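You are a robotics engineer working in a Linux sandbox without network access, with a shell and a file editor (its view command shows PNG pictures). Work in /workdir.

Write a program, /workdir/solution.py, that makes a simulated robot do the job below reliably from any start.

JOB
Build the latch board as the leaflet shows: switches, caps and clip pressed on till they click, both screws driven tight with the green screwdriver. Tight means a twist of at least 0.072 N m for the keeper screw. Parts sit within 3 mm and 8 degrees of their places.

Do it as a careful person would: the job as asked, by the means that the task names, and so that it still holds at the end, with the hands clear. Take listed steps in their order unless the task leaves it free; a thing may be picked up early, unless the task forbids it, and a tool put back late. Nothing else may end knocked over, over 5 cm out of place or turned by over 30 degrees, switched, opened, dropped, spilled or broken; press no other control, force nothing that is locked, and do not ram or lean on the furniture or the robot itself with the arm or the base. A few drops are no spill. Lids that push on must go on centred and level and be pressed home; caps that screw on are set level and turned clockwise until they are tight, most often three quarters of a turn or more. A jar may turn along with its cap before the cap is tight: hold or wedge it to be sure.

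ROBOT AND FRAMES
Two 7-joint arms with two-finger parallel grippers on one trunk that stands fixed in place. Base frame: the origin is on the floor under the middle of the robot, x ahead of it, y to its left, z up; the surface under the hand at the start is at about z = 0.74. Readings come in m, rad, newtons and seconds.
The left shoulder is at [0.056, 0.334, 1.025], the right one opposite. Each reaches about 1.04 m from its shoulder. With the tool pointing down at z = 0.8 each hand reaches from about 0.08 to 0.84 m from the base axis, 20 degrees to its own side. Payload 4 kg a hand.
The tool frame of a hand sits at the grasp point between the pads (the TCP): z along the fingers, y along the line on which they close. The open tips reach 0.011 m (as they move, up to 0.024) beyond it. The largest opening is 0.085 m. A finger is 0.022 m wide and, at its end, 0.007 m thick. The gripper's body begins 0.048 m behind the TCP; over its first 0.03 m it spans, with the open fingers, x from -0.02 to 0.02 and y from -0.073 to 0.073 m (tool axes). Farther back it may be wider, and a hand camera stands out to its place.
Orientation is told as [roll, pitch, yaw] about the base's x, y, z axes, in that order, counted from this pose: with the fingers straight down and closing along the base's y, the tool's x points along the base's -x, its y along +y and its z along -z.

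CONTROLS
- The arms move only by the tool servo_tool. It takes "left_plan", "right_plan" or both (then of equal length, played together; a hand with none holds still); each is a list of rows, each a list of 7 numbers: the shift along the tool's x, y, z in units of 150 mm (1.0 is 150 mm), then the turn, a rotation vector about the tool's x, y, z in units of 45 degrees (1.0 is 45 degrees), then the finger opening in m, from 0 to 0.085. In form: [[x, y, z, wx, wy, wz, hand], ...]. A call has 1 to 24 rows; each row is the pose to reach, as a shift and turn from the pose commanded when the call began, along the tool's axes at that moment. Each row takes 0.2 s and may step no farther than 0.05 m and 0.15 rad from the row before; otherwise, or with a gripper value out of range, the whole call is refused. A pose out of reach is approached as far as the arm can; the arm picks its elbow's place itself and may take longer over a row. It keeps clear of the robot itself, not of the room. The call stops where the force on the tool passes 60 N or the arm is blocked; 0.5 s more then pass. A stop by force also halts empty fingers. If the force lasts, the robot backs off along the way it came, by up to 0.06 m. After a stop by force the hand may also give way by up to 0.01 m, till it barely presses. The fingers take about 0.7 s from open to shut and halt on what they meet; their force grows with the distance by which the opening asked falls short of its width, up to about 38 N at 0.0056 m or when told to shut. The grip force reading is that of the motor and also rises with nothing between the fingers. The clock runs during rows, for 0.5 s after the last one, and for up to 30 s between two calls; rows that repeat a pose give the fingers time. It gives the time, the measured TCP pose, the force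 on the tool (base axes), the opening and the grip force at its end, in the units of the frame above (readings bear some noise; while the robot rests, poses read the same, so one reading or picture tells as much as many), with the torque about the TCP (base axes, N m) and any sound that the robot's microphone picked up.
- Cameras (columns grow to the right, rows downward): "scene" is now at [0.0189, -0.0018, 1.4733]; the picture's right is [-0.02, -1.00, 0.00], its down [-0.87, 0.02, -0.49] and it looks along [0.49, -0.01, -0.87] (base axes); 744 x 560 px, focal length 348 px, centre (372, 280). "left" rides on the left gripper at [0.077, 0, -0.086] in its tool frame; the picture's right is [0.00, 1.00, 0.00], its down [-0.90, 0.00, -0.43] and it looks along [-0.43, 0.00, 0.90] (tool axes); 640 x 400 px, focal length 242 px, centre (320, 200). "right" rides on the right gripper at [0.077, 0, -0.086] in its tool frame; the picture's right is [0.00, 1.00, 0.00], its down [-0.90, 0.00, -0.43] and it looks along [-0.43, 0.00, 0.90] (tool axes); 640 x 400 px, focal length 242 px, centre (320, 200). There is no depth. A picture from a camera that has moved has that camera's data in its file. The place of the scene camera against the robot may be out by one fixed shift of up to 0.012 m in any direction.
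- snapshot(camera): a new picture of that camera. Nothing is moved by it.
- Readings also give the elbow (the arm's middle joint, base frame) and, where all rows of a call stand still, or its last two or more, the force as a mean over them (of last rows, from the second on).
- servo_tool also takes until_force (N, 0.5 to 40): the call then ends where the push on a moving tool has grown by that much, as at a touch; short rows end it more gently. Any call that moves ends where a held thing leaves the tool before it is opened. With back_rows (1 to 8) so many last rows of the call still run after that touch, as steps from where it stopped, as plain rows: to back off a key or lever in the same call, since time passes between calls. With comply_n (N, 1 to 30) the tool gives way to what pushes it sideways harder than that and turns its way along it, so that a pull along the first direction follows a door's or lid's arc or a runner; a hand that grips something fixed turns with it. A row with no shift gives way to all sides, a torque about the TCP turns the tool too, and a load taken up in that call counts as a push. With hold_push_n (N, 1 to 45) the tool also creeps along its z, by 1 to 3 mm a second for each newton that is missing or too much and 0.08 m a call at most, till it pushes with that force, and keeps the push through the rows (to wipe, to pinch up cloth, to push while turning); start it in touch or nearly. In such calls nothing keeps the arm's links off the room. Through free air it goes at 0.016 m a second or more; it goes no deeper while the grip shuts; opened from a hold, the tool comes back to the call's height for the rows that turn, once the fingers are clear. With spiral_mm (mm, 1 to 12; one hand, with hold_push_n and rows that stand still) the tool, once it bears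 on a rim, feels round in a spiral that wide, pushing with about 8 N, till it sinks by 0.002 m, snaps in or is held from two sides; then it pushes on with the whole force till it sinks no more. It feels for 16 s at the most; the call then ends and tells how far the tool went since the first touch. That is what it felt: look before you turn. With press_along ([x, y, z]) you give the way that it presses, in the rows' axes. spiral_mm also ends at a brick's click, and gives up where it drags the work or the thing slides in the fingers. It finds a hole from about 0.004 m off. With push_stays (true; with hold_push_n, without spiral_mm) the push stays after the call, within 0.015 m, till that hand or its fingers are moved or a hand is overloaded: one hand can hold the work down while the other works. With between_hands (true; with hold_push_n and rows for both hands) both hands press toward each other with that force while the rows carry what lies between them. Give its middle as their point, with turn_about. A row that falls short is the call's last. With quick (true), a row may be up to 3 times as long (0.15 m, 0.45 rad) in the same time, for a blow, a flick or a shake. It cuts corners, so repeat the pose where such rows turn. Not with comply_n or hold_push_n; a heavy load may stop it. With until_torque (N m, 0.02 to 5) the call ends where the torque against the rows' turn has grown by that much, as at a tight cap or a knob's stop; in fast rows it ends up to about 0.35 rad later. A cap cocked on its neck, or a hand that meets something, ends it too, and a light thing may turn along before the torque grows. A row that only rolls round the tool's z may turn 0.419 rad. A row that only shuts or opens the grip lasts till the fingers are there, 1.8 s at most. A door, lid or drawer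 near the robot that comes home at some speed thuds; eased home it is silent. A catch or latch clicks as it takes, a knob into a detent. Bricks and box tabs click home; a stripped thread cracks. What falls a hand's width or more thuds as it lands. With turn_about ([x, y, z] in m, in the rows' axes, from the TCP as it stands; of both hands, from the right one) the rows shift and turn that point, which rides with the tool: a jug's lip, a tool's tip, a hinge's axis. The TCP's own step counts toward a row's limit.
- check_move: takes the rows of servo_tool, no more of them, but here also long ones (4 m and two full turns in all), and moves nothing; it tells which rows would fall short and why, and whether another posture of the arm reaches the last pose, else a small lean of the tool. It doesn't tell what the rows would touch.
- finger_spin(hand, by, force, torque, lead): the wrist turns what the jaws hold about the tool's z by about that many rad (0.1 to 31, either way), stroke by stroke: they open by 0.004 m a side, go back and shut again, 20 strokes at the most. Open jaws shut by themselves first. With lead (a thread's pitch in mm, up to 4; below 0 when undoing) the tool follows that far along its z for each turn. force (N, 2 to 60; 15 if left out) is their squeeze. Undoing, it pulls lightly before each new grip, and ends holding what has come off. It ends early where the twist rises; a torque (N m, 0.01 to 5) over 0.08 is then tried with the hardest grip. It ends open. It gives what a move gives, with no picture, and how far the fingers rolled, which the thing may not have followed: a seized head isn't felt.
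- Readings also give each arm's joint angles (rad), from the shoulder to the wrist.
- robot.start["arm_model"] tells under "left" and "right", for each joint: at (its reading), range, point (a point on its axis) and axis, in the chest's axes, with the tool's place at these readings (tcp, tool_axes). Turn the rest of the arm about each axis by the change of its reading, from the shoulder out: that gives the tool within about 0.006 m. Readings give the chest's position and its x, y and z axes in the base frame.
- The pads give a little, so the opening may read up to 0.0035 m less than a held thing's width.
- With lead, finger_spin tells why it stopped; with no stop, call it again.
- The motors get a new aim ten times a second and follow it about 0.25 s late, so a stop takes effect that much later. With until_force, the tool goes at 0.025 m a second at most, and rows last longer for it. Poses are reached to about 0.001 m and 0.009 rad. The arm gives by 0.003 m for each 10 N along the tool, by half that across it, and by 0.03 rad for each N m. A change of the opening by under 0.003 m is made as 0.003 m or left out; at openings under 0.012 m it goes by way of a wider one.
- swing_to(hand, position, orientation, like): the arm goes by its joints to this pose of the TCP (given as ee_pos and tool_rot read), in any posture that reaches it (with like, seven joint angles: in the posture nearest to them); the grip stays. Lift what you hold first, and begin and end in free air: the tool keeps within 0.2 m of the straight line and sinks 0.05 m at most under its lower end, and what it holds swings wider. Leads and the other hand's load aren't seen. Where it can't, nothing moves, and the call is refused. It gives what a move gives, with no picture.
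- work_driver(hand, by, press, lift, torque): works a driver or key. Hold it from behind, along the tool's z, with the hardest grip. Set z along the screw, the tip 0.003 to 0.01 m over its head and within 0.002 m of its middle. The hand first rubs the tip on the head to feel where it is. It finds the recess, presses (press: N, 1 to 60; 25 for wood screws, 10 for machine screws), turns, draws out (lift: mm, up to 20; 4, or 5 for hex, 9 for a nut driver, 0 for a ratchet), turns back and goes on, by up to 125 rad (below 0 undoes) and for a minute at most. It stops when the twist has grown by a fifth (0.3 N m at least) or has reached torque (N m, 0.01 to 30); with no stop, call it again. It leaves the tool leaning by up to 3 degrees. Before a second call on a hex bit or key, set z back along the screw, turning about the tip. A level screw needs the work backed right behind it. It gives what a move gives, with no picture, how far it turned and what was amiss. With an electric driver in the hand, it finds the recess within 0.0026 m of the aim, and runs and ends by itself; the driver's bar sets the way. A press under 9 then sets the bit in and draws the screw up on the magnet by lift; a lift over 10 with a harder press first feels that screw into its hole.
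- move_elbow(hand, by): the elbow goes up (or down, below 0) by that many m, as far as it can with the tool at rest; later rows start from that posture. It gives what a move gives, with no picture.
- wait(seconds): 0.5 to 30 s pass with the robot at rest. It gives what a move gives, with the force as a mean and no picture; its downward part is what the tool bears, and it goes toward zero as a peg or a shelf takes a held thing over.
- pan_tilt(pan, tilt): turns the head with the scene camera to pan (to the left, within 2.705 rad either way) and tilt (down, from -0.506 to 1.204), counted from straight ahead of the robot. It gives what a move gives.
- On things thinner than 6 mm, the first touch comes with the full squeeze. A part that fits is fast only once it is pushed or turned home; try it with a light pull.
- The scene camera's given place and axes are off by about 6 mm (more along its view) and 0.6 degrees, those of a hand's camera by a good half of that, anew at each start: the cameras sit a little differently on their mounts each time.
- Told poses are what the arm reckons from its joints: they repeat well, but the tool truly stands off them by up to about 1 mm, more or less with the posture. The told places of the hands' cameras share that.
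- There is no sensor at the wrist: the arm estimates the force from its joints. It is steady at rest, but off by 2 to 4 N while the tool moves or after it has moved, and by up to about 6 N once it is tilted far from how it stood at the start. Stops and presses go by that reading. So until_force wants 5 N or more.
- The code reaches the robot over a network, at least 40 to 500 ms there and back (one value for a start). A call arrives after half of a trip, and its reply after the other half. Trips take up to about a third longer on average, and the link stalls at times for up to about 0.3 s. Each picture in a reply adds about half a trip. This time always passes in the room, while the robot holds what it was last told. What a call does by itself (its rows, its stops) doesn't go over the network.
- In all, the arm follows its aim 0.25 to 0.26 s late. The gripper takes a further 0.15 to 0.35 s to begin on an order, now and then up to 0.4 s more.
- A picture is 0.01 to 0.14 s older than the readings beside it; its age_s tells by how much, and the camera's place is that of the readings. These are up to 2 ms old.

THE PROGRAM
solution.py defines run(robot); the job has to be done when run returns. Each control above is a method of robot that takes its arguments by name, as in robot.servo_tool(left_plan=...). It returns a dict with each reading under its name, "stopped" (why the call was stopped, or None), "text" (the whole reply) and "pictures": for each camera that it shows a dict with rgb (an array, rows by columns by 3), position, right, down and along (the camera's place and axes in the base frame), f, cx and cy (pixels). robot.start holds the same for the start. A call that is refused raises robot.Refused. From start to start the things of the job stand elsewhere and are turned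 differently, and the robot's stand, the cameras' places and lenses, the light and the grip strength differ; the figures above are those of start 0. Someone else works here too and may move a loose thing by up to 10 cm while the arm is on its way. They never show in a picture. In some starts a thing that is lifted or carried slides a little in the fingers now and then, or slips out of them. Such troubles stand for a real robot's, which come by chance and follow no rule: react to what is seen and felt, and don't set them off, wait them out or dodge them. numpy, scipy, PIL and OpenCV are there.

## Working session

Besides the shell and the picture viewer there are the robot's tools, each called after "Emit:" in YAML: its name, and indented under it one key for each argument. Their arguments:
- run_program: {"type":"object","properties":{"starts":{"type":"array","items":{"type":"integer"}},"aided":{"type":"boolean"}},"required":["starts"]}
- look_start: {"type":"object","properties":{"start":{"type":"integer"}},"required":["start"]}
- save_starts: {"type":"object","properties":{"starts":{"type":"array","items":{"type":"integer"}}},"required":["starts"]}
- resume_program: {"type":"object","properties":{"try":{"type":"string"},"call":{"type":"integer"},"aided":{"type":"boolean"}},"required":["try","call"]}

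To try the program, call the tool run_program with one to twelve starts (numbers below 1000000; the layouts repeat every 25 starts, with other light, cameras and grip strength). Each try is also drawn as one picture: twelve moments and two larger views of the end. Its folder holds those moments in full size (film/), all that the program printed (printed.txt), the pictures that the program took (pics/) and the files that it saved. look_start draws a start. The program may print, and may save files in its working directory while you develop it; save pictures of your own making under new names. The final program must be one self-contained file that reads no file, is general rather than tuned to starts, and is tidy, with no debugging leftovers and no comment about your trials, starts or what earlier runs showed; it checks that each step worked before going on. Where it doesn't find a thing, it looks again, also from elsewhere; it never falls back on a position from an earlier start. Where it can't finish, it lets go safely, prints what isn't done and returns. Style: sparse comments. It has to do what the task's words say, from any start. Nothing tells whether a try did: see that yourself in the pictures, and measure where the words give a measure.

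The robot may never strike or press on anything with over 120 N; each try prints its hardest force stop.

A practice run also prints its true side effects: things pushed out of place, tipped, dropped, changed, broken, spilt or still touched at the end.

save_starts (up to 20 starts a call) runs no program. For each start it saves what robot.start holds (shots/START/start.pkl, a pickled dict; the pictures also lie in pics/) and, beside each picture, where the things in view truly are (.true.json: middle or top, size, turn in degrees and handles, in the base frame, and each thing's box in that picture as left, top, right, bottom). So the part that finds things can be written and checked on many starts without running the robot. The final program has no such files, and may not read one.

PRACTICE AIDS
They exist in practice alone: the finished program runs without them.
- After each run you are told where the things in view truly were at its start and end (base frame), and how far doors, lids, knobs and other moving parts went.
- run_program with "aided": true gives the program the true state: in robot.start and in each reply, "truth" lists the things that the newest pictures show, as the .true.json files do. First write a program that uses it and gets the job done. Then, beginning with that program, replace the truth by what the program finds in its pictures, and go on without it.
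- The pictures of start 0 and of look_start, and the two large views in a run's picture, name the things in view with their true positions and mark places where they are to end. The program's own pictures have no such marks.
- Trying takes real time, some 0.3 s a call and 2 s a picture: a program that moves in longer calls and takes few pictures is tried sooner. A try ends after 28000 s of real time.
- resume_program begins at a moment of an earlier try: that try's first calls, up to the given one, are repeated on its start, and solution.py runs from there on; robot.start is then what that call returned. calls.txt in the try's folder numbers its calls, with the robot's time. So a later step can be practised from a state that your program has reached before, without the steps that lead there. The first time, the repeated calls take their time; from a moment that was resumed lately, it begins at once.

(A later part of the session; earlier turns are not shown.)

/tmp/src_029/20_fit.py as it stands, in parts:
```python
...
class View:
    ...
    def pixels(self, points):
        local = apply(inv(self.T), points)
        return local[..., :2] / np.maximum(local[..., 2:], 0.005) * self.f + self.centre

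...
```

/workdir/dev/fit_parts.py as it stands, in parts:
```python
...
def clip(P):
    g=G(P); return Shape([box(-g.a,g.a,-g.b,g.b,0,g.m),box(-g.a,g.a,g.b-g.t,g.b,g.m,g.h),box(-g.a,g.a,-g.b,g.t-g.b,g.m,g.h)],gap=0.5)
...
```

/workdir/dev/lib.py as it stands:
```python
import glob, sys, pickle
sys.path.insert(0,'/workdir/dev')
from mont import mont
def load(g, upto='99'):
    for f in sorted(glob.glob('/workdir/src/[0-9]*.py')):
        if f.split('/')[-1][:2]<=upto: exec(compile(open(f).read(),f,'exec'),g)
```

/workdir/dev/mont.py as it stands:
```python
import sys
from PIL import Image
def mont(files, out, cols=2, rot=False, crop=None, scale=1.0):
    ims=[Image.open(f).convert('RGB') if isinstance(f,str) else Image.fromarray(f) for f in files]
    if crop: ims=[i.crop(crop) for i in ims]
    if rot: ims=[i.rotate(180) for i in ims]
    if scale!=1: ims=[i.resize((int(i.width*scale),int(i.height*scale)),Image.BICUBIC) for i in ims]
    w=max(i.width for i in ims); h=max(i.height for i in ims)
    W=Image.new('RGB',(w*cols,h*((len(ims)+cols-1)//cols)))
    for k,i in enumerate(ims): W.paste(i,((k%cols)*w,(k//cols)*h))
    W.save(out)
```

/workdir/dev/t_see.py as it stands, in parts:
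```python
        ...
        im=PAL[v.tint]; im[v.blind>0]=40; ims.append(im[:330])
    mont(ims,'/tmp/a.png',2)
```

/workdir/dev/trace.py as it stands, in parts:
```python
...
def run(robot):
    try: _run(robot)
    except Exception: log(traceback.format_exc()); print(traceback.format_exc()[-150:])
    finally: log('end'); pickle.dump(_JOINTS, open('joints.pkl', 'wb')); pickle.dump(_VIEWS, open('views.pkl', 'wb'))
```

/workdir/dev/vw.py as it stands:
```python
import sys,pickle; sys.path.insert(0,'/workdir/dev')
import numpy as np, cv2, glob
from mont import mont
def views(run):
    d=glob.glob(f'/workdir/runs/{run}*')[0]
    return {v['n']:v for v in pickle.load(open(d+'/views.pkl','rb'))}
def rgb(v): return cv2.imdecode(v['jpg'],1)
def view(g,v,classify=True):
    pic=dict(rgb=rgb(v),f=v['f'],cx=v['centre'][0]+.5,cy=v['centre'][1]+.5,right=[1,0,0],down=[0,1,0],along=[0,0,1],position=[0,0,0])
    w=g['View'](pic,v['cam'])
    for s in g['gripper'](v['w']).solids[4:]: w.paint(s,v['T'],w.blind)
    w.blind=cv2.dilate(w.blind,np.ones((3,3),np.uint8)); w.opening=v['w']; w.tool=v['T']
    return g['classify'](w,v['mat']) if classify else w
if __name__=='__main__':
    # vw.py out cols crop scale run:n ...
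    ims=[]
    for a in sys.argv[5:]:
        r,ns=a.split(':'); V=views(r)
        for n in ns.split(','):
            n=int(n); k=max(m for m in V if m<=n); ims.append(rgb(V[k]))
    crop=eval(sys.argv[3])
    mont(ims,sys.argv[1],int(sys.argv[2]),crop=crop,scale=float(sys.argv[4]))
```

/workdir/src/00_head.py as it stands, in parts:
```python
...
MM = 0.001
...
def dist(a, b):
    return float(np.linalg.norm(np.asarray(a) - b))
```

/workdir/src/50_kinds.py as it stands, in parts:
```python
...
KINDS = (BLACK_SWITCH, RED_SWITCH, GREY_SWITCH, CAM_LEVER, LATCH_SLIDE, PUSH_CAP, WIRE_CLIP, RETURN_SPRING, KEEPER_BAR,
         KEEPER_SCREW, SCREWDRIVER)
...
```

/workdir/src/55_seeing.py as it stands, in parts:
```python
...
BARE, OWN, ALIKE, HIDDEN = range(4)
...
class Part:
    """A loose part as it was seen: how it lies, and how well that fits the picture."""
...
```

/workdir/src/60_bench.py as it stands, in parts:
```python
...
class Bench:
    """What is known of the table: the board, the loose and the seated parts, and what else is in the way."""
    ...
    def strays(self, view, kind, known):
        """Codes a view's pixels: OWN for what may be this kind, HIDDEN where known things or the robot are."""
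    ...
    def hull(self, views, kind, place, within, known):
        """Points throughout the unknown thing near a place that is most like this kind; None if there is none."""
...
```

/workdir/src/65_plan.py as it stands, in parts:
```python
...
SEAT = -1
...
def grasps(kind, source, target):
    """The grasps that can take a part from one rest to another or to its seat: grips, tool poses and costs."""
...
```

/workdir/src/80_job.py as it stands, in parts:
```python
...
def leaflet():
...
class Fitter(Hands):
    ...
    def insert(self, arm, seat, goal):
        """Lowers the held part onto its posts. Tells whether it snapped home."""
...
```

```bash
cd /workdir && for r in 75 77 80; do echo == $r; grep -n "DROPPED\|= hull\|fish\|plan_pinch\|GAVE\|!! install\|= search" runs/032_start$r/log.txt | cut -c1-210 | head -70; done
```

```text
== 75
13:  60     98    DROPPED black switch [-24.9 -51.4  48.4] [(array([ -20.2, -127.8,    1.2]), 161)]
15:  60     98  !! install Dropped the black switch slipped out
22:  64    106   = search False
23:  64    106   fish  black switch [591.4  95.  740. ]
33:  76    136    = hull 1016 mid [510.   91.2 754.9] size [30.3 23.8 32.5] low 742.2
43:  87    162    = hull 10899 mid [509.7  90.6 753.3] size [33. 27. 33.] low 741.0
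44:  87    162    = plan_pinch (R [504.1  92.9 767.5][ 23.5 178.5   0. ] 0.0274)
53:  99    193      = search True
54:  99    193   = fish True
129: 181    327    DROPPED grey switch [18.5 37.8 49.9] [(array([19.8, 43.5, 11. ]), 70)]
131: 181    327  !! install Dropped the grey switch slipped out
138: 185    334   = search False
139: 185    334   fish  grey switch [681.2  51.3 740. ]
149: 197    366    = hull 559 mid [689.3  48.3 760.7] size [19.5 43.3 30.3] low 750.8
159: 212    400    = hull NONE
160: 212    400   = fish False
168: 218    417     = search False
174: 227    437     = search False
181: 261    507     = search False
187: 267    519     = search False
193: 272    530     = search False
194: 272    530     fish  grey switch [643.4  69.8 750.5]
204: 286    567      = hull 744 mid [689.2  48.6 761.7] size [19.5 65.  23.8] low 753.0
214: 297    595      = hull NONE
215: 297    595     = fish False
218: 297    595  !! install Trouble no grey switch was found
227: 303    612     = search False
233: 309    625     = search False
239: 314    635     = search False
246: 356    720     = search False
252: 362    737     = search False
253: 362    737     fish  grey switch [643.6  69.7 750.5]
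263: 374    765      = hull 552 mid [688.7  49.1 761.2] size [17.3 43.3 21.7] low 753.0
273: 386    797      = hull NONE
274: 386    797     = fish False
277: 386    797  !! install Trouble no grey switch was found
286: 392    810     = search False
292: 398    827     = search False
300: 432    889     = search False
306: 441    908     = search False
307: 441    908     fish  grey switch [643.5  69.7 750.3]
318: 459    950      = hull 810 mid [688.4  48.6 762.6] size [19.5 52.  26. ] low 753.0
328: 472    982      = hull NONE
329: 472    982     = fish False
332: 472    982  !! install Trouble no grey switch was found
342: 480    998     = search False
348: 491   1019     = search False
357: 528   1094     = search False
363: 534   1107     = search False
369: 539   1118     = search False
370: 539   1118     fish  grey switch [643.4  69.8 750.6]
380: 553   1154      = hull 731 mid [689.1  50.1 762.5] size [19.5 49.8 26. ] low 753.0
390: 565   1186      = hull NONE
391: 565   1186     = fish False
394: 565   1186  !! install Trouble no grey switch was found
403: 571   1199     = search False
409: 577   1211     = search False
415: 582   1222     = search False
422: 626   1310     = search False
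428: 632   1327     = search False
429: 632   1327     fish  grey switch [643.5  69.8 750.2]
439: 644   1355      = hull 543 mid [688.5  48.7 761.5] size [17.3 43.3 21.7] low 753.0
449: 657   1388      = hull NONE
450: 657   1388     = fish False
453: 657   1388  !! install Trouble no grey switch was found
454: 657   1388  GAVE UP grey switch
464: 669   1412    DROPPED cam lever [87.9 29.8 48.9] [(array([78.8, 26.6,  9.4]), 90)]
466: 669   1412  !! install Dropped the cam lever slipped out
473: 674   1424   = search False
474: 674   1424   fish  cam lever [673.2 -18.1 740. ]
== 77
13:  59     96    DROPPED black switch [85.5  0.3 50.8] [(array([98.9, -0.9,  5.8]), 0)]
15:  59     96  !! install Dropped the black switch slipped out
22:  67    118   = search False
23:  67    118   fish  black switch [643.2 -15.6 740. ]
33:  77    144    = hull 2018 mid [638.  -27.6 762.3] size [58.5 32.5 43.3] low 748.7
43:  88    175    = hull NONE
44:  88    175   = fish False
52:  92    182     = search False
59: 124    253     = search False
65: 130    265     = search False
71: 135    275     = search False
72: 135    275     fish  black switch [643.2  70.5 750.7]
82: 149    311      = hull 1498 mid [639.8 -25.3 761.8] size [39.  39.  34.7] low 748.7
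92: 160    342      = hull 15915 mid [640.1 -27.6 761.3] size [53. 37. 45.] low 748.0
93: 160    342      = plan_pinch (R [639.3 -28.4 775.9][166.3 -68.9   0. ] 0.0342)
102: 171    369        = search True
103: 171    369     = fish True
144: 221    475    DROPPED red switch [ 99.9 -50.6  50. ] [(array([ 95.1, -44.5,  11.8]), 63)]
146: 221    475  !! install Dropped the red switch slipped out
153: 228    497   = search False
154: 228    497   fish  red switch [591.8 -29.8 740. ]
164: 237    516    = hull 1326 mid [598.6 -21.8 764.9] size [26.  32.5 34.7] low 748.7
174: 249    541    = hull 13389 mid [598.4 -22.1 764.9] size [30. 36. 38.] low 748.0
175: 249    541    = plan_pinch (L [598.  -22.9 779.6][173.9 -46.6   0. ] 0.0378)
184: 263    581      = search True
185: 263    581   = fish True
216: 297    644  !! install Dropped the red switch slipped out
223: 302    658   = search False
224: 302    658   fish  red switch [595.9  44.4 740. ]
234: 311    676    = hull 943 mid [603.8  47.9 761.3] size [30.3 26.  32.5] low 748.7
244: 321    701    = hull 9845 mid [603.8  47.6 760.4] size [32. 28. 36.] low 748.0
245: 321    701    = plan_pinch (R [603.9  47.6 776. ][ 68.9 166.3   0. ] 0.0363)
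254: 334    734      = search True
255: 334    734   = fish True
287: 365    784    DROPPED grey switch [-10.8  41.3  50.6] [(array([-12.5, 122.4,  -4.8]), 0)]
289: 365    784  !! install Dropped the grey switch slipped out
294: 367    787   = search True
326: 396    831    DROPPED cam lever [ 35.6 -12.   49.4] [(array([ 34. , -11.7,   4.7]), 0)]
328: 396    831  !! install Dropped the cam lever slipped out
335: 401    844   = search False
336: 401    844   fish  cam lever [631.7  34.4 740. ]
346: 415    879    = hull 815 mid [628.7  35.4 759.4] size [28.2 43.3 23.8] low 753.0
356: 427    910    = hull 7705 mid [629.5  35.5 758.6] size [30. 45. 24.] low 752.0
357: 427    910    = plan_pinch (L [629.5  35.4 775.3][178.5  23.5   0. ] 0.0508)
366: 442    951      = search True
367: 442    951   = fish True
393: 467    999    DROPPED cam lever [ -4.2 -24.9  49.7] [(array([ -5.9, -26.3,   4.5]), 0), (array([-49. ,   4.6,   4.4]), 0)]
395: 467    999  !! install Dropped the cam lever slipped out
402: 472   1012   = search False
403: 472   1012   fish  cam lever [618.3  74.3 740. ]
413: 486   1049    = hull 870 mid [615.   74.  757.7] size [32.5 41.2 21.7] low 750.8
423: 499   1081    = hull 8063 mid [614.9  75.  757.9] size [34. 43. 25.] low 751.0
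424: 499   1081    = plan_pinch (L [617.6  69.2 775. ][166.3 -68.9   0. ] 0.0236)
433: 510   1107      = search True
434: 510   1107   = fish True
460: 534   1149    DROPPED latch slide [ 38.7 -17.7  49.7] [(array([ 42.4, -14.6,  12.8]), 4)]
462: 534   1149  !! install Dropped the latch slide slipped out
469: 540   1163   = search False
470: 540   1163   fish  latch slide [625.8  31.6 740. ]
480: 552   1189    = hull 9740 mid [630.8  19.6 769.1] size [125.7  86.7  52. ] low 742.2
491: 567   1227    = hull 35477 mid [634.   21.7 767.4] size [125.9 128.8  52.7] low 741.5
492: 567   1227    = plan_pinch (L [648.1  26.8 791.1][  23.5 -178.5   -0. ] 0.0426)
494: 572   1245   !! fish Trouble the fingers missed the latch slide
504: 578   1262     = search False
510: 584   1275     = search False
516: 589   1285     = search False
523: 626   1361     = search False
529: 633   1374     = search False
530: 633   1374     fish  latch slide [643.8  70.3 749.9]
541: 645   1404      = hull 8429 mid [634.8  21.5 767.3] size [127.8  97.5  45.5] low 748.7
== 80
12:  58    103    DROPPED black switch [-114.6    3.2   50.1] [(array([-118.2,    4.7,    2.1]), 3)]
14:  58    103  !! install Dropped the black switch slipped out
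21:  62    111   = search False
22:  62    111   fish  black switch [646.5 134.4 740. ]
32:  75    143    = hull 1277 mid [651.2 139.9 756.4] size [32.5 36.8 34.7] low 742.2
42:  83    160    = hull 14914 mid [651.5 139.  756.3] size [65. 40. 38.] low 741.0
43:  83    160    = plan_pinch (L [650.6 139.  774.3][ 127.3 -127.3   -0. ] 0.033)
52:  93    189      = search True
53:  93    189   = fish True
85: 122    243    DROPPED red switch [-65.1  16.8  49.4] [(array([-69.7,   0.3,   5.5]), 180)]
87: 122    243  !! install Dropped the red switch slipped out
94: 126    251   = search False
95: 126    251   fish  red switch [659.5  84.4 740. ]
105: 139    282    = hull 914 mid [640.   91.1 759.5] size [21.7 30.3 26. ] low 750.8
115: 151    315    = hull 9283 mid [640.   90.8 760.5] size [24. 32. 28.] low 751.0
116: 151    315    = plan_pinch (L [638.4  96.6 776.2][ 142.8 -109.6    0. ] 0.0257)
125: 164    351      = search True
126: 164    351   = fish True
138: 171    363  !! install Dropped the red switch slipped out
143: 173    366   = search True
176: 206    435    DROPPED grey switch [125.8  54.2  50.9] [(array([153.4,  41.8,  -1.6]), 90)]
178: 206    435  !! install Dropped the grey switch slipped out
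185: 210    443   = search False
186: 210    443   fish  grey switch [ 697.3 -105.4  740. ]
196: 219    464    = hull 994 mid [ 684.1 -126.9  755.2] size [15.2 32.5 32.5] low 742.2
206: 228    486    = hull 9120 mid [ 683.4 -126.3  753.5] size [61. 42. 31.] low 741.0
207: 228    486    = plan_pinch (R [ 685.3 -136.1  771.9][109.6 142.8   0. ] 0.0217)
219: 245    532      = search True
220: 245    532   = fish True
231: 253    556      = search True
301: 345    747    DROPPED cam lever [-66.8  10.8  48.5] [(array([-63.7,   9.5,   4. ]), 0)]
303: 345    747  !! install Dropped the cam lever slipped out
310: 350    761   = search False
311: 350    761   fish  cam lever [652.2  88.1 740. ]
321: 364    801    = hull 934 mid [649.3  84.2 761.3] size [21.7 43.3 28.2] low 753.0
331: 378    842    = hull 8027 mid [648.2  83.6 759.4] size [22. 43. 27.] low 752.0
332: 378    842    = plan_pinch (R [647.7  77.3 783.1][-116.4  116.4   20.5] 0.016)
334: 383    862   !! fish Trouble the fingers missed the cam lever
371: 423    948  !! install Trouble the cam lever would not go onto its seat
380: 430    963     = search True
403: 451   1008  !! install Trouble the cam lever slid in the fingers
412: 459   1025     = search True
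438: 484   1109  !! install Trouble the cam lever would not go onto its seat
447: 492   1125     = search True
459: 499   1141  !! install Dropped the cam lever slipped out
460: 499   1141  GAVE UP cam lever
```

```bash
cd /workdir && export OMP_NUM_THREADS=1 && cat > dev/hl.py <<'E'
import sys,time,glob,pickle; sys.path.insert(0,'/workdir/dev')
from lib import load; load(globals())
from vw import views, view as mk
from mont import mont
np.set_printoptions(precision=1,suppress=True,linewidth=200)
KN={k.name:k for k in KINDS}
_C={}
def case(run,n):
    if run not in _C: _C[run]=views(run),pickle.load(open(glob.glob(f'/workdir/runs/{run}*')[0]+'/hulls.pkl','rb'))
    V,H=_C[run]; h=[h for h in H if h['views'][-1]==n][0]
    b=Bench(); b.board,b.fixture,b.tape,b.big,b.heights=h['board'],h['fixture'],h['tape'],h['big'],h['heights']
    b.seated=[(s.kind.shape,s.local) for s in leaflet()[:h['seated']]]
    b.loose=[Part(KN[k],r,T,1) for k,r,T in h['loose']]
    k=KN[h['kind']]
    return b,[mk(globals(),V[m]) for m in h['views']],k,h,V
def cases(run):
    return [h['views'][-1] for h in pickle.load(open(glob.glob(f'/workdir/runs/{run}*')[0]+'/hulls.pkl','rb'))]
def show(run,n,half=60,size=240):
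    b,vs,k,h,V=case(run,n); known=[(k.shape,T) for T in h['known']]
    pts=b.hull(vs,k,h['place'],h['within'],known); c=h['place'] if pts is None else pts.mean(0)
    c=np.r_[c[:2],0.757]
    out=[]
    for v in vs:
        code=b.strays(v,k,known); im=v.rgb.clip(0,255).astype('u1').copy()
        u=v.pixels(c); r=int(max(half,k.radius*1400)*MM*v.f/dist(v.eye,c)); s=size/(2*r)
        M=np.array([[s,0,size/2-s*u[0]],[0,s,size/2-s*u[1]]])
        im=cv2.warpAffine(im,M,(size,size),flags=cv2.INTER_CUBIC); cd=cv2.warpAffine(code.astype('u1'),M,(size,size),flags=cv2.INTER_NEAREST)
        for val,col in ((HIDDEN,(0,120,255)),(OWN,(255,0,255))):
            cs,_=cv2.findContours((cd==val).astype('u1'),cv2.RETR_LIST,cv2.CHAIN_APPROX_NONE); cv2.drawContours(im,cs,-1,col,1)
        out.append(im)
    im=np.zeros((size,size,3),'u1')
    if pts is not None:
        s=size/(2*max(half,k.radius*1400)*MM)
        for p in pts[np.argsort(pts[:,2])]: cv2.circle(im,(int(size/2-s*(p[1]-c[1])),int(size/2-s*(p[0]-c[0]))),1,[int(np.clip((p[2]-0.74)*6000,40,255))]*3,-1)
    cv2.putText(im,f'{run[-2:]}:{n} {k.name}',(2,12),0,0.45,(255,255,0)); out.append(im)
    return out
if __name__=='__main__':
    ims=[]
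    for a in sys.argv[1:]:
        r,ns=a.split(':')
        for n in ns.split(','): ims+=show(r,int(n),45)
    mont(ims,'/tmp/a.png',5)
E
python dev/hl.py 032_start75:197,212 032_start77:88,567 032_start80:378; sed -n '474,520p' runs/032_start75/log.txt | cut -c1-220
```

```text
 674   1424   fish  cam lever [673.2 -18.1 740. ]
 674   1424    inspect  [673.2 -18.1 740. ] 0.22 () 0.5
 676   1426    = inspect pic676
 676   1426    inspect  [673.2 -18.1 740. ] 0.22 (pic676) 0.5
 680   1436    = inspect pic680
 680   1436    inspect  [673.2 -18.1 740. ] 0.22 (pic676 pic680) 0.5
 682   1440    = inspect pic682
 682   1440    inspect  [673.2 -18.1 740. ] 0.22 (pic676 pic680 pic682) 0.5
 684   1443    = inspect pic684
 684   1443    = measure_board (pic676 pic680 pic682 pic684) found 0.65 d[-0.7  0.2 -0.3] r[-0.  -0.   0.2]
 684   1443    = hull 1047 mid [669.1  -8.9 764.1] size [34.7 28.2 30.3] low 753.0
 684   1443    inspect  [669.1  -8.9 764.1] 0.154 () 0.5
 686   1446    = inspect pic686
 686   1446    inspect  [669.1  -8.9 764.1] 0.154 (pic686) 0.5
 689   1455    = inspect pic689
 689   1455    inspect  [669.1  -8.9 764.1] 0.154 (pic686 pic689) 0.5
 693   1465    = inspect pic693
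 693   1465    inspect  [669.1  -8.9 764.1] 0.154 (pic686 pic689 pic693) 0.5
 696   1474    = inspect pic696
 696   1474    = measure_board (pic686 pic689 pic693 pic696) found 0.668 d[ 0.7 -0.2  0. ] r[-0.  -0.  -0.2]
 696   1474    = hull 9703 mid [669.   -8.7 763.1] size [37. 32. 40.] low 752.0
 696   1474    = plan_pinch (R [668.9  -8.6 786.7][166.3  68.9   0. ] 0.0214)
 698   1486    . r 14 {'until_force': 6} [669.1  -8.7 786.7] F [ 2.7 -0.5 -0.6] Mz-0.03 w21.3 
 700   1491    set_aside  R
 700   1491     lay_down  R [474.5 176.  740. ][0. 0. 0.] 0 0.02
 702   1496      . r 6 {'until_force': 6} [463.2 180.5 777.2] F [ 3.  -0.7  2.2] Mz-0.29 w9.3 stopped in row 6 (right hand): FORCE
 705   1500     lose  <cam lever r0 [462. 180.] yaw0 s0.00>
 705   1500      search  cam lever [462.  180.  744.4] (0.26 0.2 0.26)
 705   1500       inspect  [462.  180.  744.4] 0.26 ()
 707   1503       = inspect pic707
 707   1503      = search True
 707   1503   = fish True
 707   1503  install  <cam lever -36,0>
 707   1503   take  cam lever ..
 707   1503    = find (<cam lever r2 [465.  180.7] yaw180 s0.91> <cam lever r0 [852.  365.6] yaw9 s1.02>)
 707   1503    = plan None
 707   1503    = plan <T L w16/24 lean26 roll-6 st0.0 ->0 g[-7.5  0.  22.1]>
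 712   1516    = approach <cam lever r0 [851.8 365.5] yaw9 s1.02>
 712   1516    pick  <cam lever r0 [851.8 365.5] yaw9 s1.02> <T L w16/24 lean26 roll-6 st0.0 ->0 g[-7.5  0.  22.1]>
 714   1520     . l 6 {'until_force': 6} [862.1 365.3 767.6] F [-0.5  0.1  2.5] Mz-0.01 w24.0 
 717   1522      truth in hand [ 0.1  1.  -0.8] tilt 1
 717   1522    = measure_hold pic717 ok True d[-0.7  1.8 -0.4] r[ 0.4 -0.8 -5.7]
 717   1522    lay_down  L [ 492.3 -186.   740. ][  -0.   -0. -135.] 0
 720   1531     . l 6 {'until_force': 6} [ 493.5 -184.9  768.5] F [-1.  -2.2 -0.3] Mz0.13 w15.9 stopped in row 6 (left hand): FORCE
 723   1535    = find (<cam lever r2 [465.  180.7] yaw180 s0.91> <cam lever r0 [ 504. -180.] yaw-135 s1.02>)
 723   1535    = plan None
 723   1535    = plan <T L w41/53 lean0 roll0 st0.0 ->-1 g[ 0.  0. 19.]>
```

View /tmp/a.png

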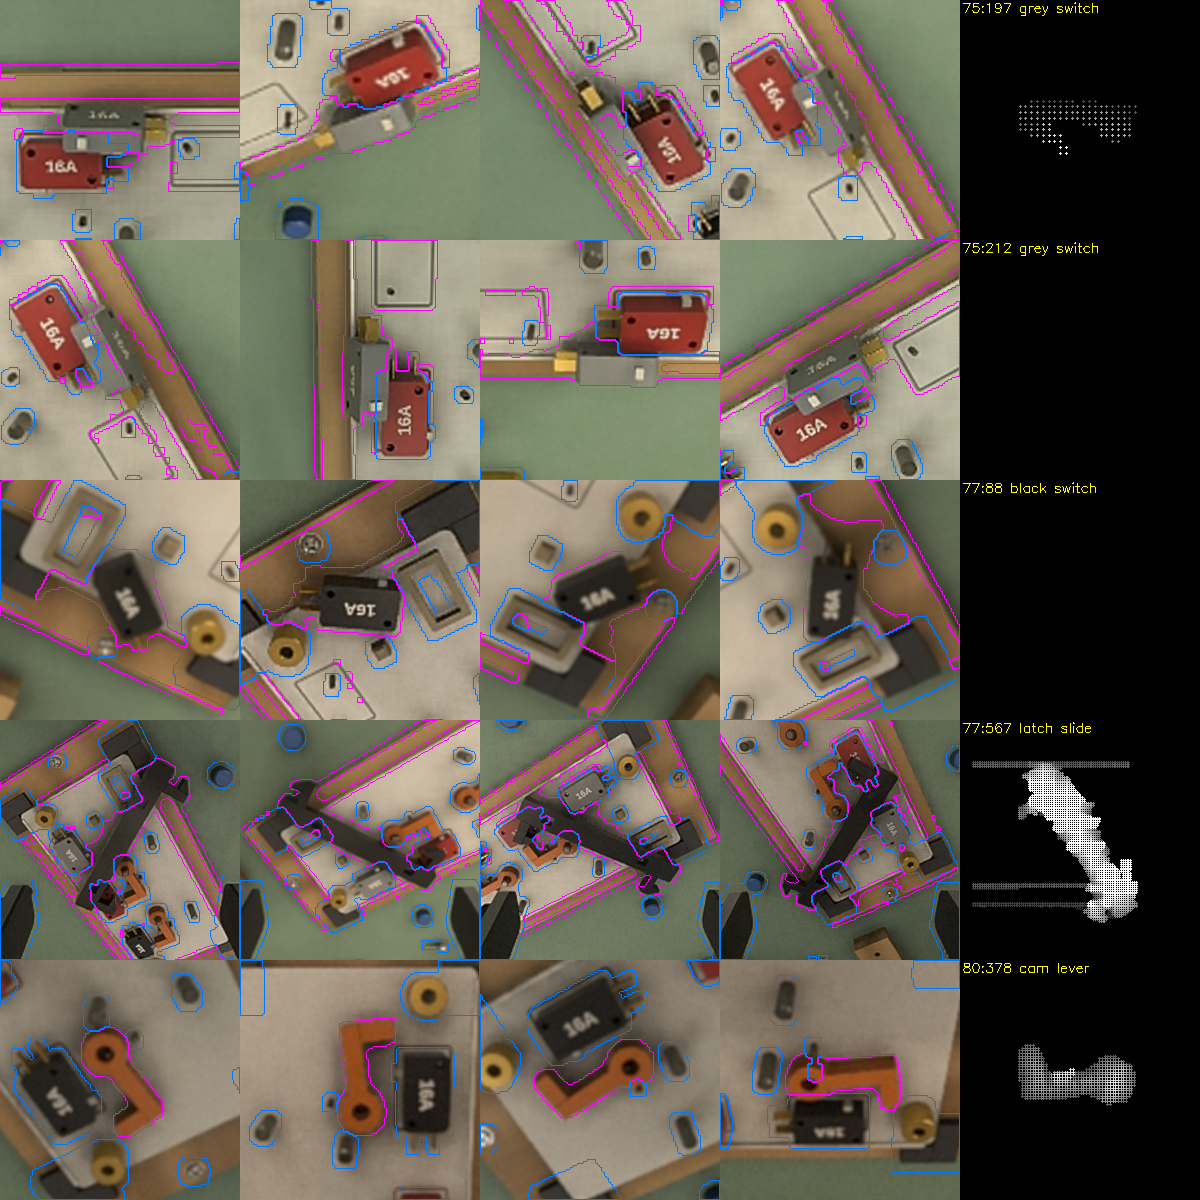

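```bash
cd /workdir && sed -n '520,640p' runs/032_start75/log.txt | grep -v "inspect" | cut -c1-230 | head -80
```

```text
 723   1535    = plan <T L w41/53 lean0 roll0 st0.0 ->-1 g[ 0.  0. 19.]>
 725   1539    = approach <cam lever r0 [ 503.7 -180.5] yaw-134 s1.01>
 725   1539    pick  <cam lever r0 [ 503.7 -180.5] yaw-134 s1.01> <T L w41/53 lean0 roll0 st0.0 ->-1 g[ 0.  0. 19.]>
 727   1543     . l 6 {'until_force': 6} [ 501.9 -178.9  760.3] F [-1.2 -0.5  2.2] Mz0.19 w52.8 
 729   1546   = take <T L w41/53 lean0 roll0 st0.0 ->-1 g[ 0.  0. 19.]>
 729   1546   insert  L <cam lever -36,0> [643.3 105.8 750.2][ -0.   -0.1 -90. ]
 731   1549      truth in hand [1.2 0.3 0. ] tilt 0
 731   1549    = measure_hold pic731 ok True d[-0.4  0.   0.5] r[ 0.1  0.5 -0.1]
 731   1549    = measure_board (pic731) found 0.771 d[-0.4 -0.1  0.2] r[-0.  -0.   0.2]
 733   1552    . l 9 {'until_force': 6} [645.1 118.2 787.2] F [-0.4 -0.5 -0.3] Mz0.12 w40.8 stopped in row 4 (left hand): FORCE
 734   1560    . l 3 {'hold_push_n': 10, 'spiral_mm': 3} [642.8 119.4 772.5] F [ 0.3 -0.4  0.4] Mz-0.02 w40.8 the left tool went since the first touch: [-0.0023, 0.0007, 0.0001] | stopped in row 3 (left hand): it sank and bears ag
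 734   1560   = insert False
 737   1563    = measure_board (pic737) found 0.757 d[-1.1  0.9 -0.1] r[-0.  -0.  -0.1]
 737   1563   = verify pic737 [-0.6  0.  -0.6] r[-0.3 -0.3 -0.1]
 737   1563  install  <cam lever 24,0>
 737   1563   take  cam lever ..
 737   1563    = find (<cam lever r2 [465.  180.7] yaw180 s0.91>)
 737   1563    = plan None
 737   1563    lose  <cam lever r2 [465.  180.7] yaw180 s0.91>
 737   1563     search  cam lever [465.  180.7 752. ] (0.26 0.2 0.26)
 739   1567     = search True
 739   1567    = find (<cam lever r2 [463.1 181.1] yaw180 s0.94>)
 739   1567    = plan None
 739   1567    shove  <cam lever r2 [463.1 181.1] yaw180 s0.94> ..
 739   1567     = plan None
 739   1567     = plan None
 739   1567     = plan None
 739   1567     = plan None
 739   1567     = plan None
 739   1567     = plan None
 739   1567     = plan None
 739   1567     = plan None
 739   1567     = plan None
 739   1567     = plan None
 739   1567     = plan None
 739   1567     = plan None
 739   1567     = plan None
 739   1567     = plan None
 739   1567     = plan None
 739   1567     = plan None
 739   1567     = plan None
 739   1567     = plan None
 739   1567     = plan None
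 739   1567     = plan None
 739   1567     = plan None
 739   1567     = plan None
 739   1567     = plan None
 739   1567     = plan None
 739   1567     = plan None
 739   1567     = plan None
 739   1567     = plan None
 739   1567     = plan None
 739   1567     = plan None
 739   1567     = plan None
 739   1567     = plan None
 739   1567     = plan None
 739   1567     = plan None
 739   1567     = plan None
 739   1567     = plan None
 739   1567     = plan None
 739   1567     = plan None
 739   1567     = plan None
 739   1567     = plan None
 739   1567     = plan None
 739   1567     = plan None
 739   1567     = plan None
 739   1567     = plan None
 739   1567     = plan None
 739   1567     = plan None
 739   1567     = plan None
 739   1567     = plan None
 739   1567     = plan None
 739   1567     fish  cam lever [463.1 181.1 752. ]
 746   1588       . r 0 {'hand': 'right', 'by': 0.017714041760495843} [ 373.2 -183.8  922.5] F [ 2.7  1.5 -0.8] Mz-0.11 w85.2 
 752   1603      = measure_board (pic741 pic744 pic749 pic752) found 0.688 d[ 0.   1.1 -0.2] r[0.  0.  0.1]
 752   1603      = hull 975 mid [464.8 180.5 751.8] size [41.2 10.8 28.2] low 742.2
 763   1630      = measure_board (pic756 pic759 pic761 pic763) found 0.709 d[ 0.8 -0.3 -0.4] r[ 0.  -0.  -0.2]
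 763   1630      = hull 8946 mid [464.7 180.7 750.3] size [44. 14. 27.] low 741.0
 763   1630      = plan_pinch (R [464.7 180.4 766.3][  0. 180.   0.] 0.02)
 766   1644      . r 13 {'until_force': 6} [464.6 180.6 766. ] F [ 2.2 -0.2  0.5] Mz-0.09 w19.5 
```

```bash
cd /workdir && export OMP_NUM_THREADS=1 && sed -n '640,900p' runs/032_start75/log.txt | grep -v "inspect\|= plan None" | cut -c1-200 | head -60; cat > /tmp/t3.py <<'E'
import sys; sys.path.insert(0,'/workdir/dev')
from lib import load; load(globals())
for k in KINDS[1:]:
    n=len(k.rests); print(k.name,{(a,b):len(grasps(k,a,b)[0]) for a in range(n) for b in list(range(n))+[SEAT] if len(grasps(k,a,b)[0]) and a!=b})
E
python /tmp/t3.py
```

```text
 776   1666     fish  cam lever [ 504.1 -180.3  752. ]
 789   1700      = measure_board (pic778 pic784 pic787 pic789) found 0.698 d[-0.3 -0.8  0.2] r[0.  0.  0.1]
 789   1700      = hull 742 mid [ 504.1 -180.3  749.8] size [ 8.7 41.2 19.5] low 742.2
 801   1725      = measure_board (pic791 pic796 pic799 pic801) found 0.801 d[-0.1 -0.4  0.1] r[-0.   0.   0.1]
 801   1725      = hull 8570 mid [ 504.1 -179.7  750.1] size [14. 43. 26.] low 741.0
 801   1725      = plan_pinch (R [ 503.9 -179.7  766.7][ 127.3 -127.3   -0. ] 0.02)
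 804   1741      . r 13 {'until_force': 6} [ 504.3 -180.3  767.1] F [2.3 1.  1.5] Mz-0.28 w20.1 
 806   1746      set_aside  R
 806   1746       lay_down  R [378.5 140.  740. ][0. 0. 0.] 0 0.02
 809   1757        . r 6 {'until_force': 6} [366.9 144.2 766.9] F [3.2 0.4 1.8] Mz-0.16 w8.7 stopped in row 6 (right hand): FORCE
 812   1761       lose  <cam lever r0 [366. 144.] yaw0 s0.00>
 812   1761        search  cam lever [366.  144.  744.4] (0.26 0.2 0.26)
 814   1764        = search True
 814   1764     = fish True
 814   1764    = find (<cam lever r2 [365.9 144.4] yaw179 s0.96>)
 814   1764    shove  <cam lever r2 [365.9 144.4] yaw179 s0.96> ..
 814   1764     fish  cam lever [365.9 144.4 752. ]
 825   1792      = measure_board (pic816 pic820 pic823 pic825) found 0.602 d[-1.3  1.6  0.6] r[ 0.  0. -0.]
 825   1792      = hull 790 mid [366.8 144.3 750.5] size [43.3  8.7 23.8] low 742.2
 837   1816      = measure_board (pic827 pic832 pic835 pic837) found 0.737 d[-0.1 -0.8  0.1] r[ 0.   0.  -0.2]
 837   1816      = hull 8379 mid [366.7 144.3 750.6] size [45. 11. 29.] low 741.0
 837   1816      = plan_pinch (R [366.7 144.2 766.8][180.  -0.   0.] 0.018)
 840   1829      . r 14 {'until_force': 6} [366.2 143.5 766.2] F [2.6 2.5 0.7] Mz-0.12 w17.7 
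 842   1834      set_aside  R
 842   1834       lay_down  R [525.5 -40.  740. ][0. 0. 0.] 0 0.02
 844   1839        . r 6 {'until_force': 6} [512.4 -36.8 766.5] F [1.1 0.5 2.3] Mz-0.21 w9.3 stopped in row 6 (right hand): FORCE
 847   1843       lose  <cam lever r0 [513. -36.] yaw0 s0.00>
 847   1843        search  cam lever [513.  -36.  744.4] (0.26 0.2 0.26)
 849   1846        = search True
 849   1846     = fish True
 849   1846    = find (<cam lever r2 [512.4 -36.9] yaw-180 s0.94>)
 849   1846    shove  <cam lever r2 [512.4 -36.9] yaw-180 s0.94> ..
 849   1846     fish  cam lever [512.4 -36.9 752. ]
 854   1858       . r 0 {'hand': 'right', 'by': 0.010738037234440664} [ 386.7 -339.5  932.2] F [ 2.2 -0.5 -0.3] Mz-0.27 w85.2 
 862   1876      = measure_board (pic851 pic857 pic860 pic862) found 0.712 d[ 1.7 -0.5 -0.5] r[ 0.  -0.   0.1]
 862   1876      = hull 894 mid [513.3 -36.9 751.1] size [43.3 10.8 23.8] low 742.2
 866   1883       . r 0 {'hand': 'right', 'by': 0.009777420103426523} [ 421.6 -243.1  884.3] F [ 3.3 -0.7 -1.4] Mz-0.29 w85.2 
 875   1902       . r 0 {'hand': 'right', 'by': 0.01438314952685504} [ 422.3 -243.5  884.2] F [ 3.4 -0.1  0.6] Mz-0.33 w85.2 
 879   1910      = measure_board (pic864 pic870 pic873 pic879) found 0.68 d[-1.   0.3  0.4] r[-0.   0.   0.2]
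 879   1910      = hull 9019 mid [511.9 -36.7 750.7] size [44. 13. 27.] low 741.0
 879   1910      = plan_pinch (L [511.9 -37.  767. ][180.  -0.   0.] 0.02)
 881   1918      . l 13 {'until_force': 6} [512.3 -36.8 766.8] F [-0.3 -0.2 -0.6] Mz0.09 w20.1 
 883   1924      set_aside  L
 883   1924       lay_down  L [ 429.5 -214.   740. ][0. 0. 0.] 0 0.02
 885   1928        . l 6 {'until_force': 6} [ 418.  -211.2  766.8] F [-0.8  0.6 -0.9] Mz0.06 w8.7 stopped in row 6 (left hand): FORCE
 888   1932       lose  <cam lever r0 [ 417. -210.] yaw0 s0.00>
 888   1932        search  cam lever [ 417.  -210.   744.4] (0.26 0.2 0.26)
 890   1935        = search True
 890   1935     = fish True
 890   1935    = find (<cam lever r2 [ 417.4 -210.6] yaw180 s0.96>)
 890   1935    shove  <cam lever r2 [ 417.4 -210.6] yaw180 s0.96> ..
red switch {(0, 3): 14, (0, -1): 26, (1, 3): 14, (2, 3): 14, (3, 0): 14, (3, 1): 14, (3, 2): 14}
grey switch {(0, 3): 14, (0, -1): 26, (1, 3): 14, (2, 3): 14, (3, 0): 14, (3, 1): 14, (3, 2): 14}
cam lever {(0, -1): 22}
latch slide {(0, -1): 78}
cap {(0, -1): 22}
clip {(0, 1): 14, (0, 2): 14, (0, -1): 44, (1, 0): 14, (1, 3): 14, (2, 0): 14, (2, 3): 14, (3, 1): 14, (3, 2): 14}
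spring {(0, -1): 22}
keeper bar {(0, -1): 78}
screw {(0, -1): 4}
screwdriver {(0, -1): 5}
```

```bash
cd /workdir && grep -v "inspect\|= plan None" runs/032_start75/log.txt | tail -75 | head -52 | cut -c1-230
```

```text
1033   2300        regroup  L
1036   2315         . l 0 {'hand': 'left'} [ 479.8  300.3 1020.1] F [-0.4 -0.9 -0.2] Mz0.10 w8.7 
1037   2320       !! lay_down Trouble the left hand did not arrive: out of reach
1037   2320      !! set_aside Trouble the left hand did not arrive: out of reach
1037   2320     !! fish Trouble the left hand did not arrive: out of reach
1037   2320    !! shove Trouble the left hand did not arrive: out of reach
1037   2320   !! take Trouble the left hand did not arrive: out of reach
1037   2320  !! install Trouble the left hand did not arrive: out of reach
1037   2320  recover  the left hand did not arrive: out of reach
1037   2320   set_aside  L
1037   2320    lay_down  L [ 483.  -273.3  740. ][  0.   0. 135.] 0 0.02
1038   2321     regroup  L
1041   2333      . l 0 {'hand': 'left'} [ 480.4  299.9 1020.3] F [-0.5 -1.3  0. ] Mz0.01 w8.7 
1042   2338    !! lay_down Trouble the left hand did not arrive: out of reach
1042   2338   !! set_aside Trouble the left hand did not arrive: out of reach
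1042   2338  !! recover Trouble the left hand did not arrive: out of reach
1042   2338  recover  the left hand did not arrive: out of reach
1042   2338   set_aside  L
1042   2338    lay_down  L [ 483.  -273.3  740. ][  0.   0. 135.] 0 0.02
1043   2339     regroup  L
1047   2353      . l 0 {'hand': 'left'} [ 620.1  299.7 1019.7] F [-1.2 -0.4 -1.1] Mz0.09 w8.7 
1048   2358    !! lay_down Trouble the left hand did not arrive: out of reach
1048   2358   !! set_aside Trouble the left hand did not arrive: out of reach
1048   2358  !! recover Trouble the left hand did not arrive: out of reach
1048   2358  recover  the left hand did not arrive: out of reach
1048   2358   set_aside  L
1048   2358    lay_down  L [ 483.  -273.3  740. ][  0.   0. 135.] 0 0.02
1049   2359     regroup  L
1053   2373      . l 0 {'hand': 'left'} [ 620.4  299.8 1019.9] F [-0.3 -1.  -1.3] Mz-0.02 w8.7 
1054   2378    !! lay_down Trouble the left hand did not arrive: out of reach
1054   2378   !! set_aside Trouble the left hand did not arrive: out of reach
1054   2378  !! recover Trouble the left hand did not arrive: out of reach
1054   2378  recover  the left hand did not arrive: out of reach
1054   2378   set_aside  L
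1054   2378    lay_down  L [ 483.  -273.3  740. ][  0.   0. 135.] 0 0.02
1055   2379     regroup  L
1058   2391      . l 0 {'hand': 'left'} [ 480.2  299.4 1020.4] F [ 0.  -1.6 -0.9] Mz0.03 w8.7 
1059   2396    !! lay_down Trouble the left hand did not arrive: out of reach
1059   2396   !! set_aside Trouble the left hand did not arrive: out of reach
1059   2396  !! recover Trouble the left hand did not arrive: out of reach
1059   2396  recover  the left hand did not arrive: out of reach
1059   2396   set_aside  L
1059   2396    lay_down  L [ 483.  -273.3  740. ][  0.   0. 135.] 0 0.02
1060   2397     regroup  L
1063   2409      . l 0 {'hand': 'left'} [ 479.7  299.9 1020.1] F [ 0.7 -1.  -0.7] Mz-0.01 w8.7 
1064   2414    !! lay_down Trouble the left hand did not arrive: out of reach
1064   2414   !! set_aside Trouble the left hand did not arrive: out of reach
1064   2414  !! recover Trouble the left hand did not arrive: out of reach
1064   2414  GAVE UP cam lever
1064   2414  finish 
1064   2414   recover 
1064   2414    set_aside  L
```

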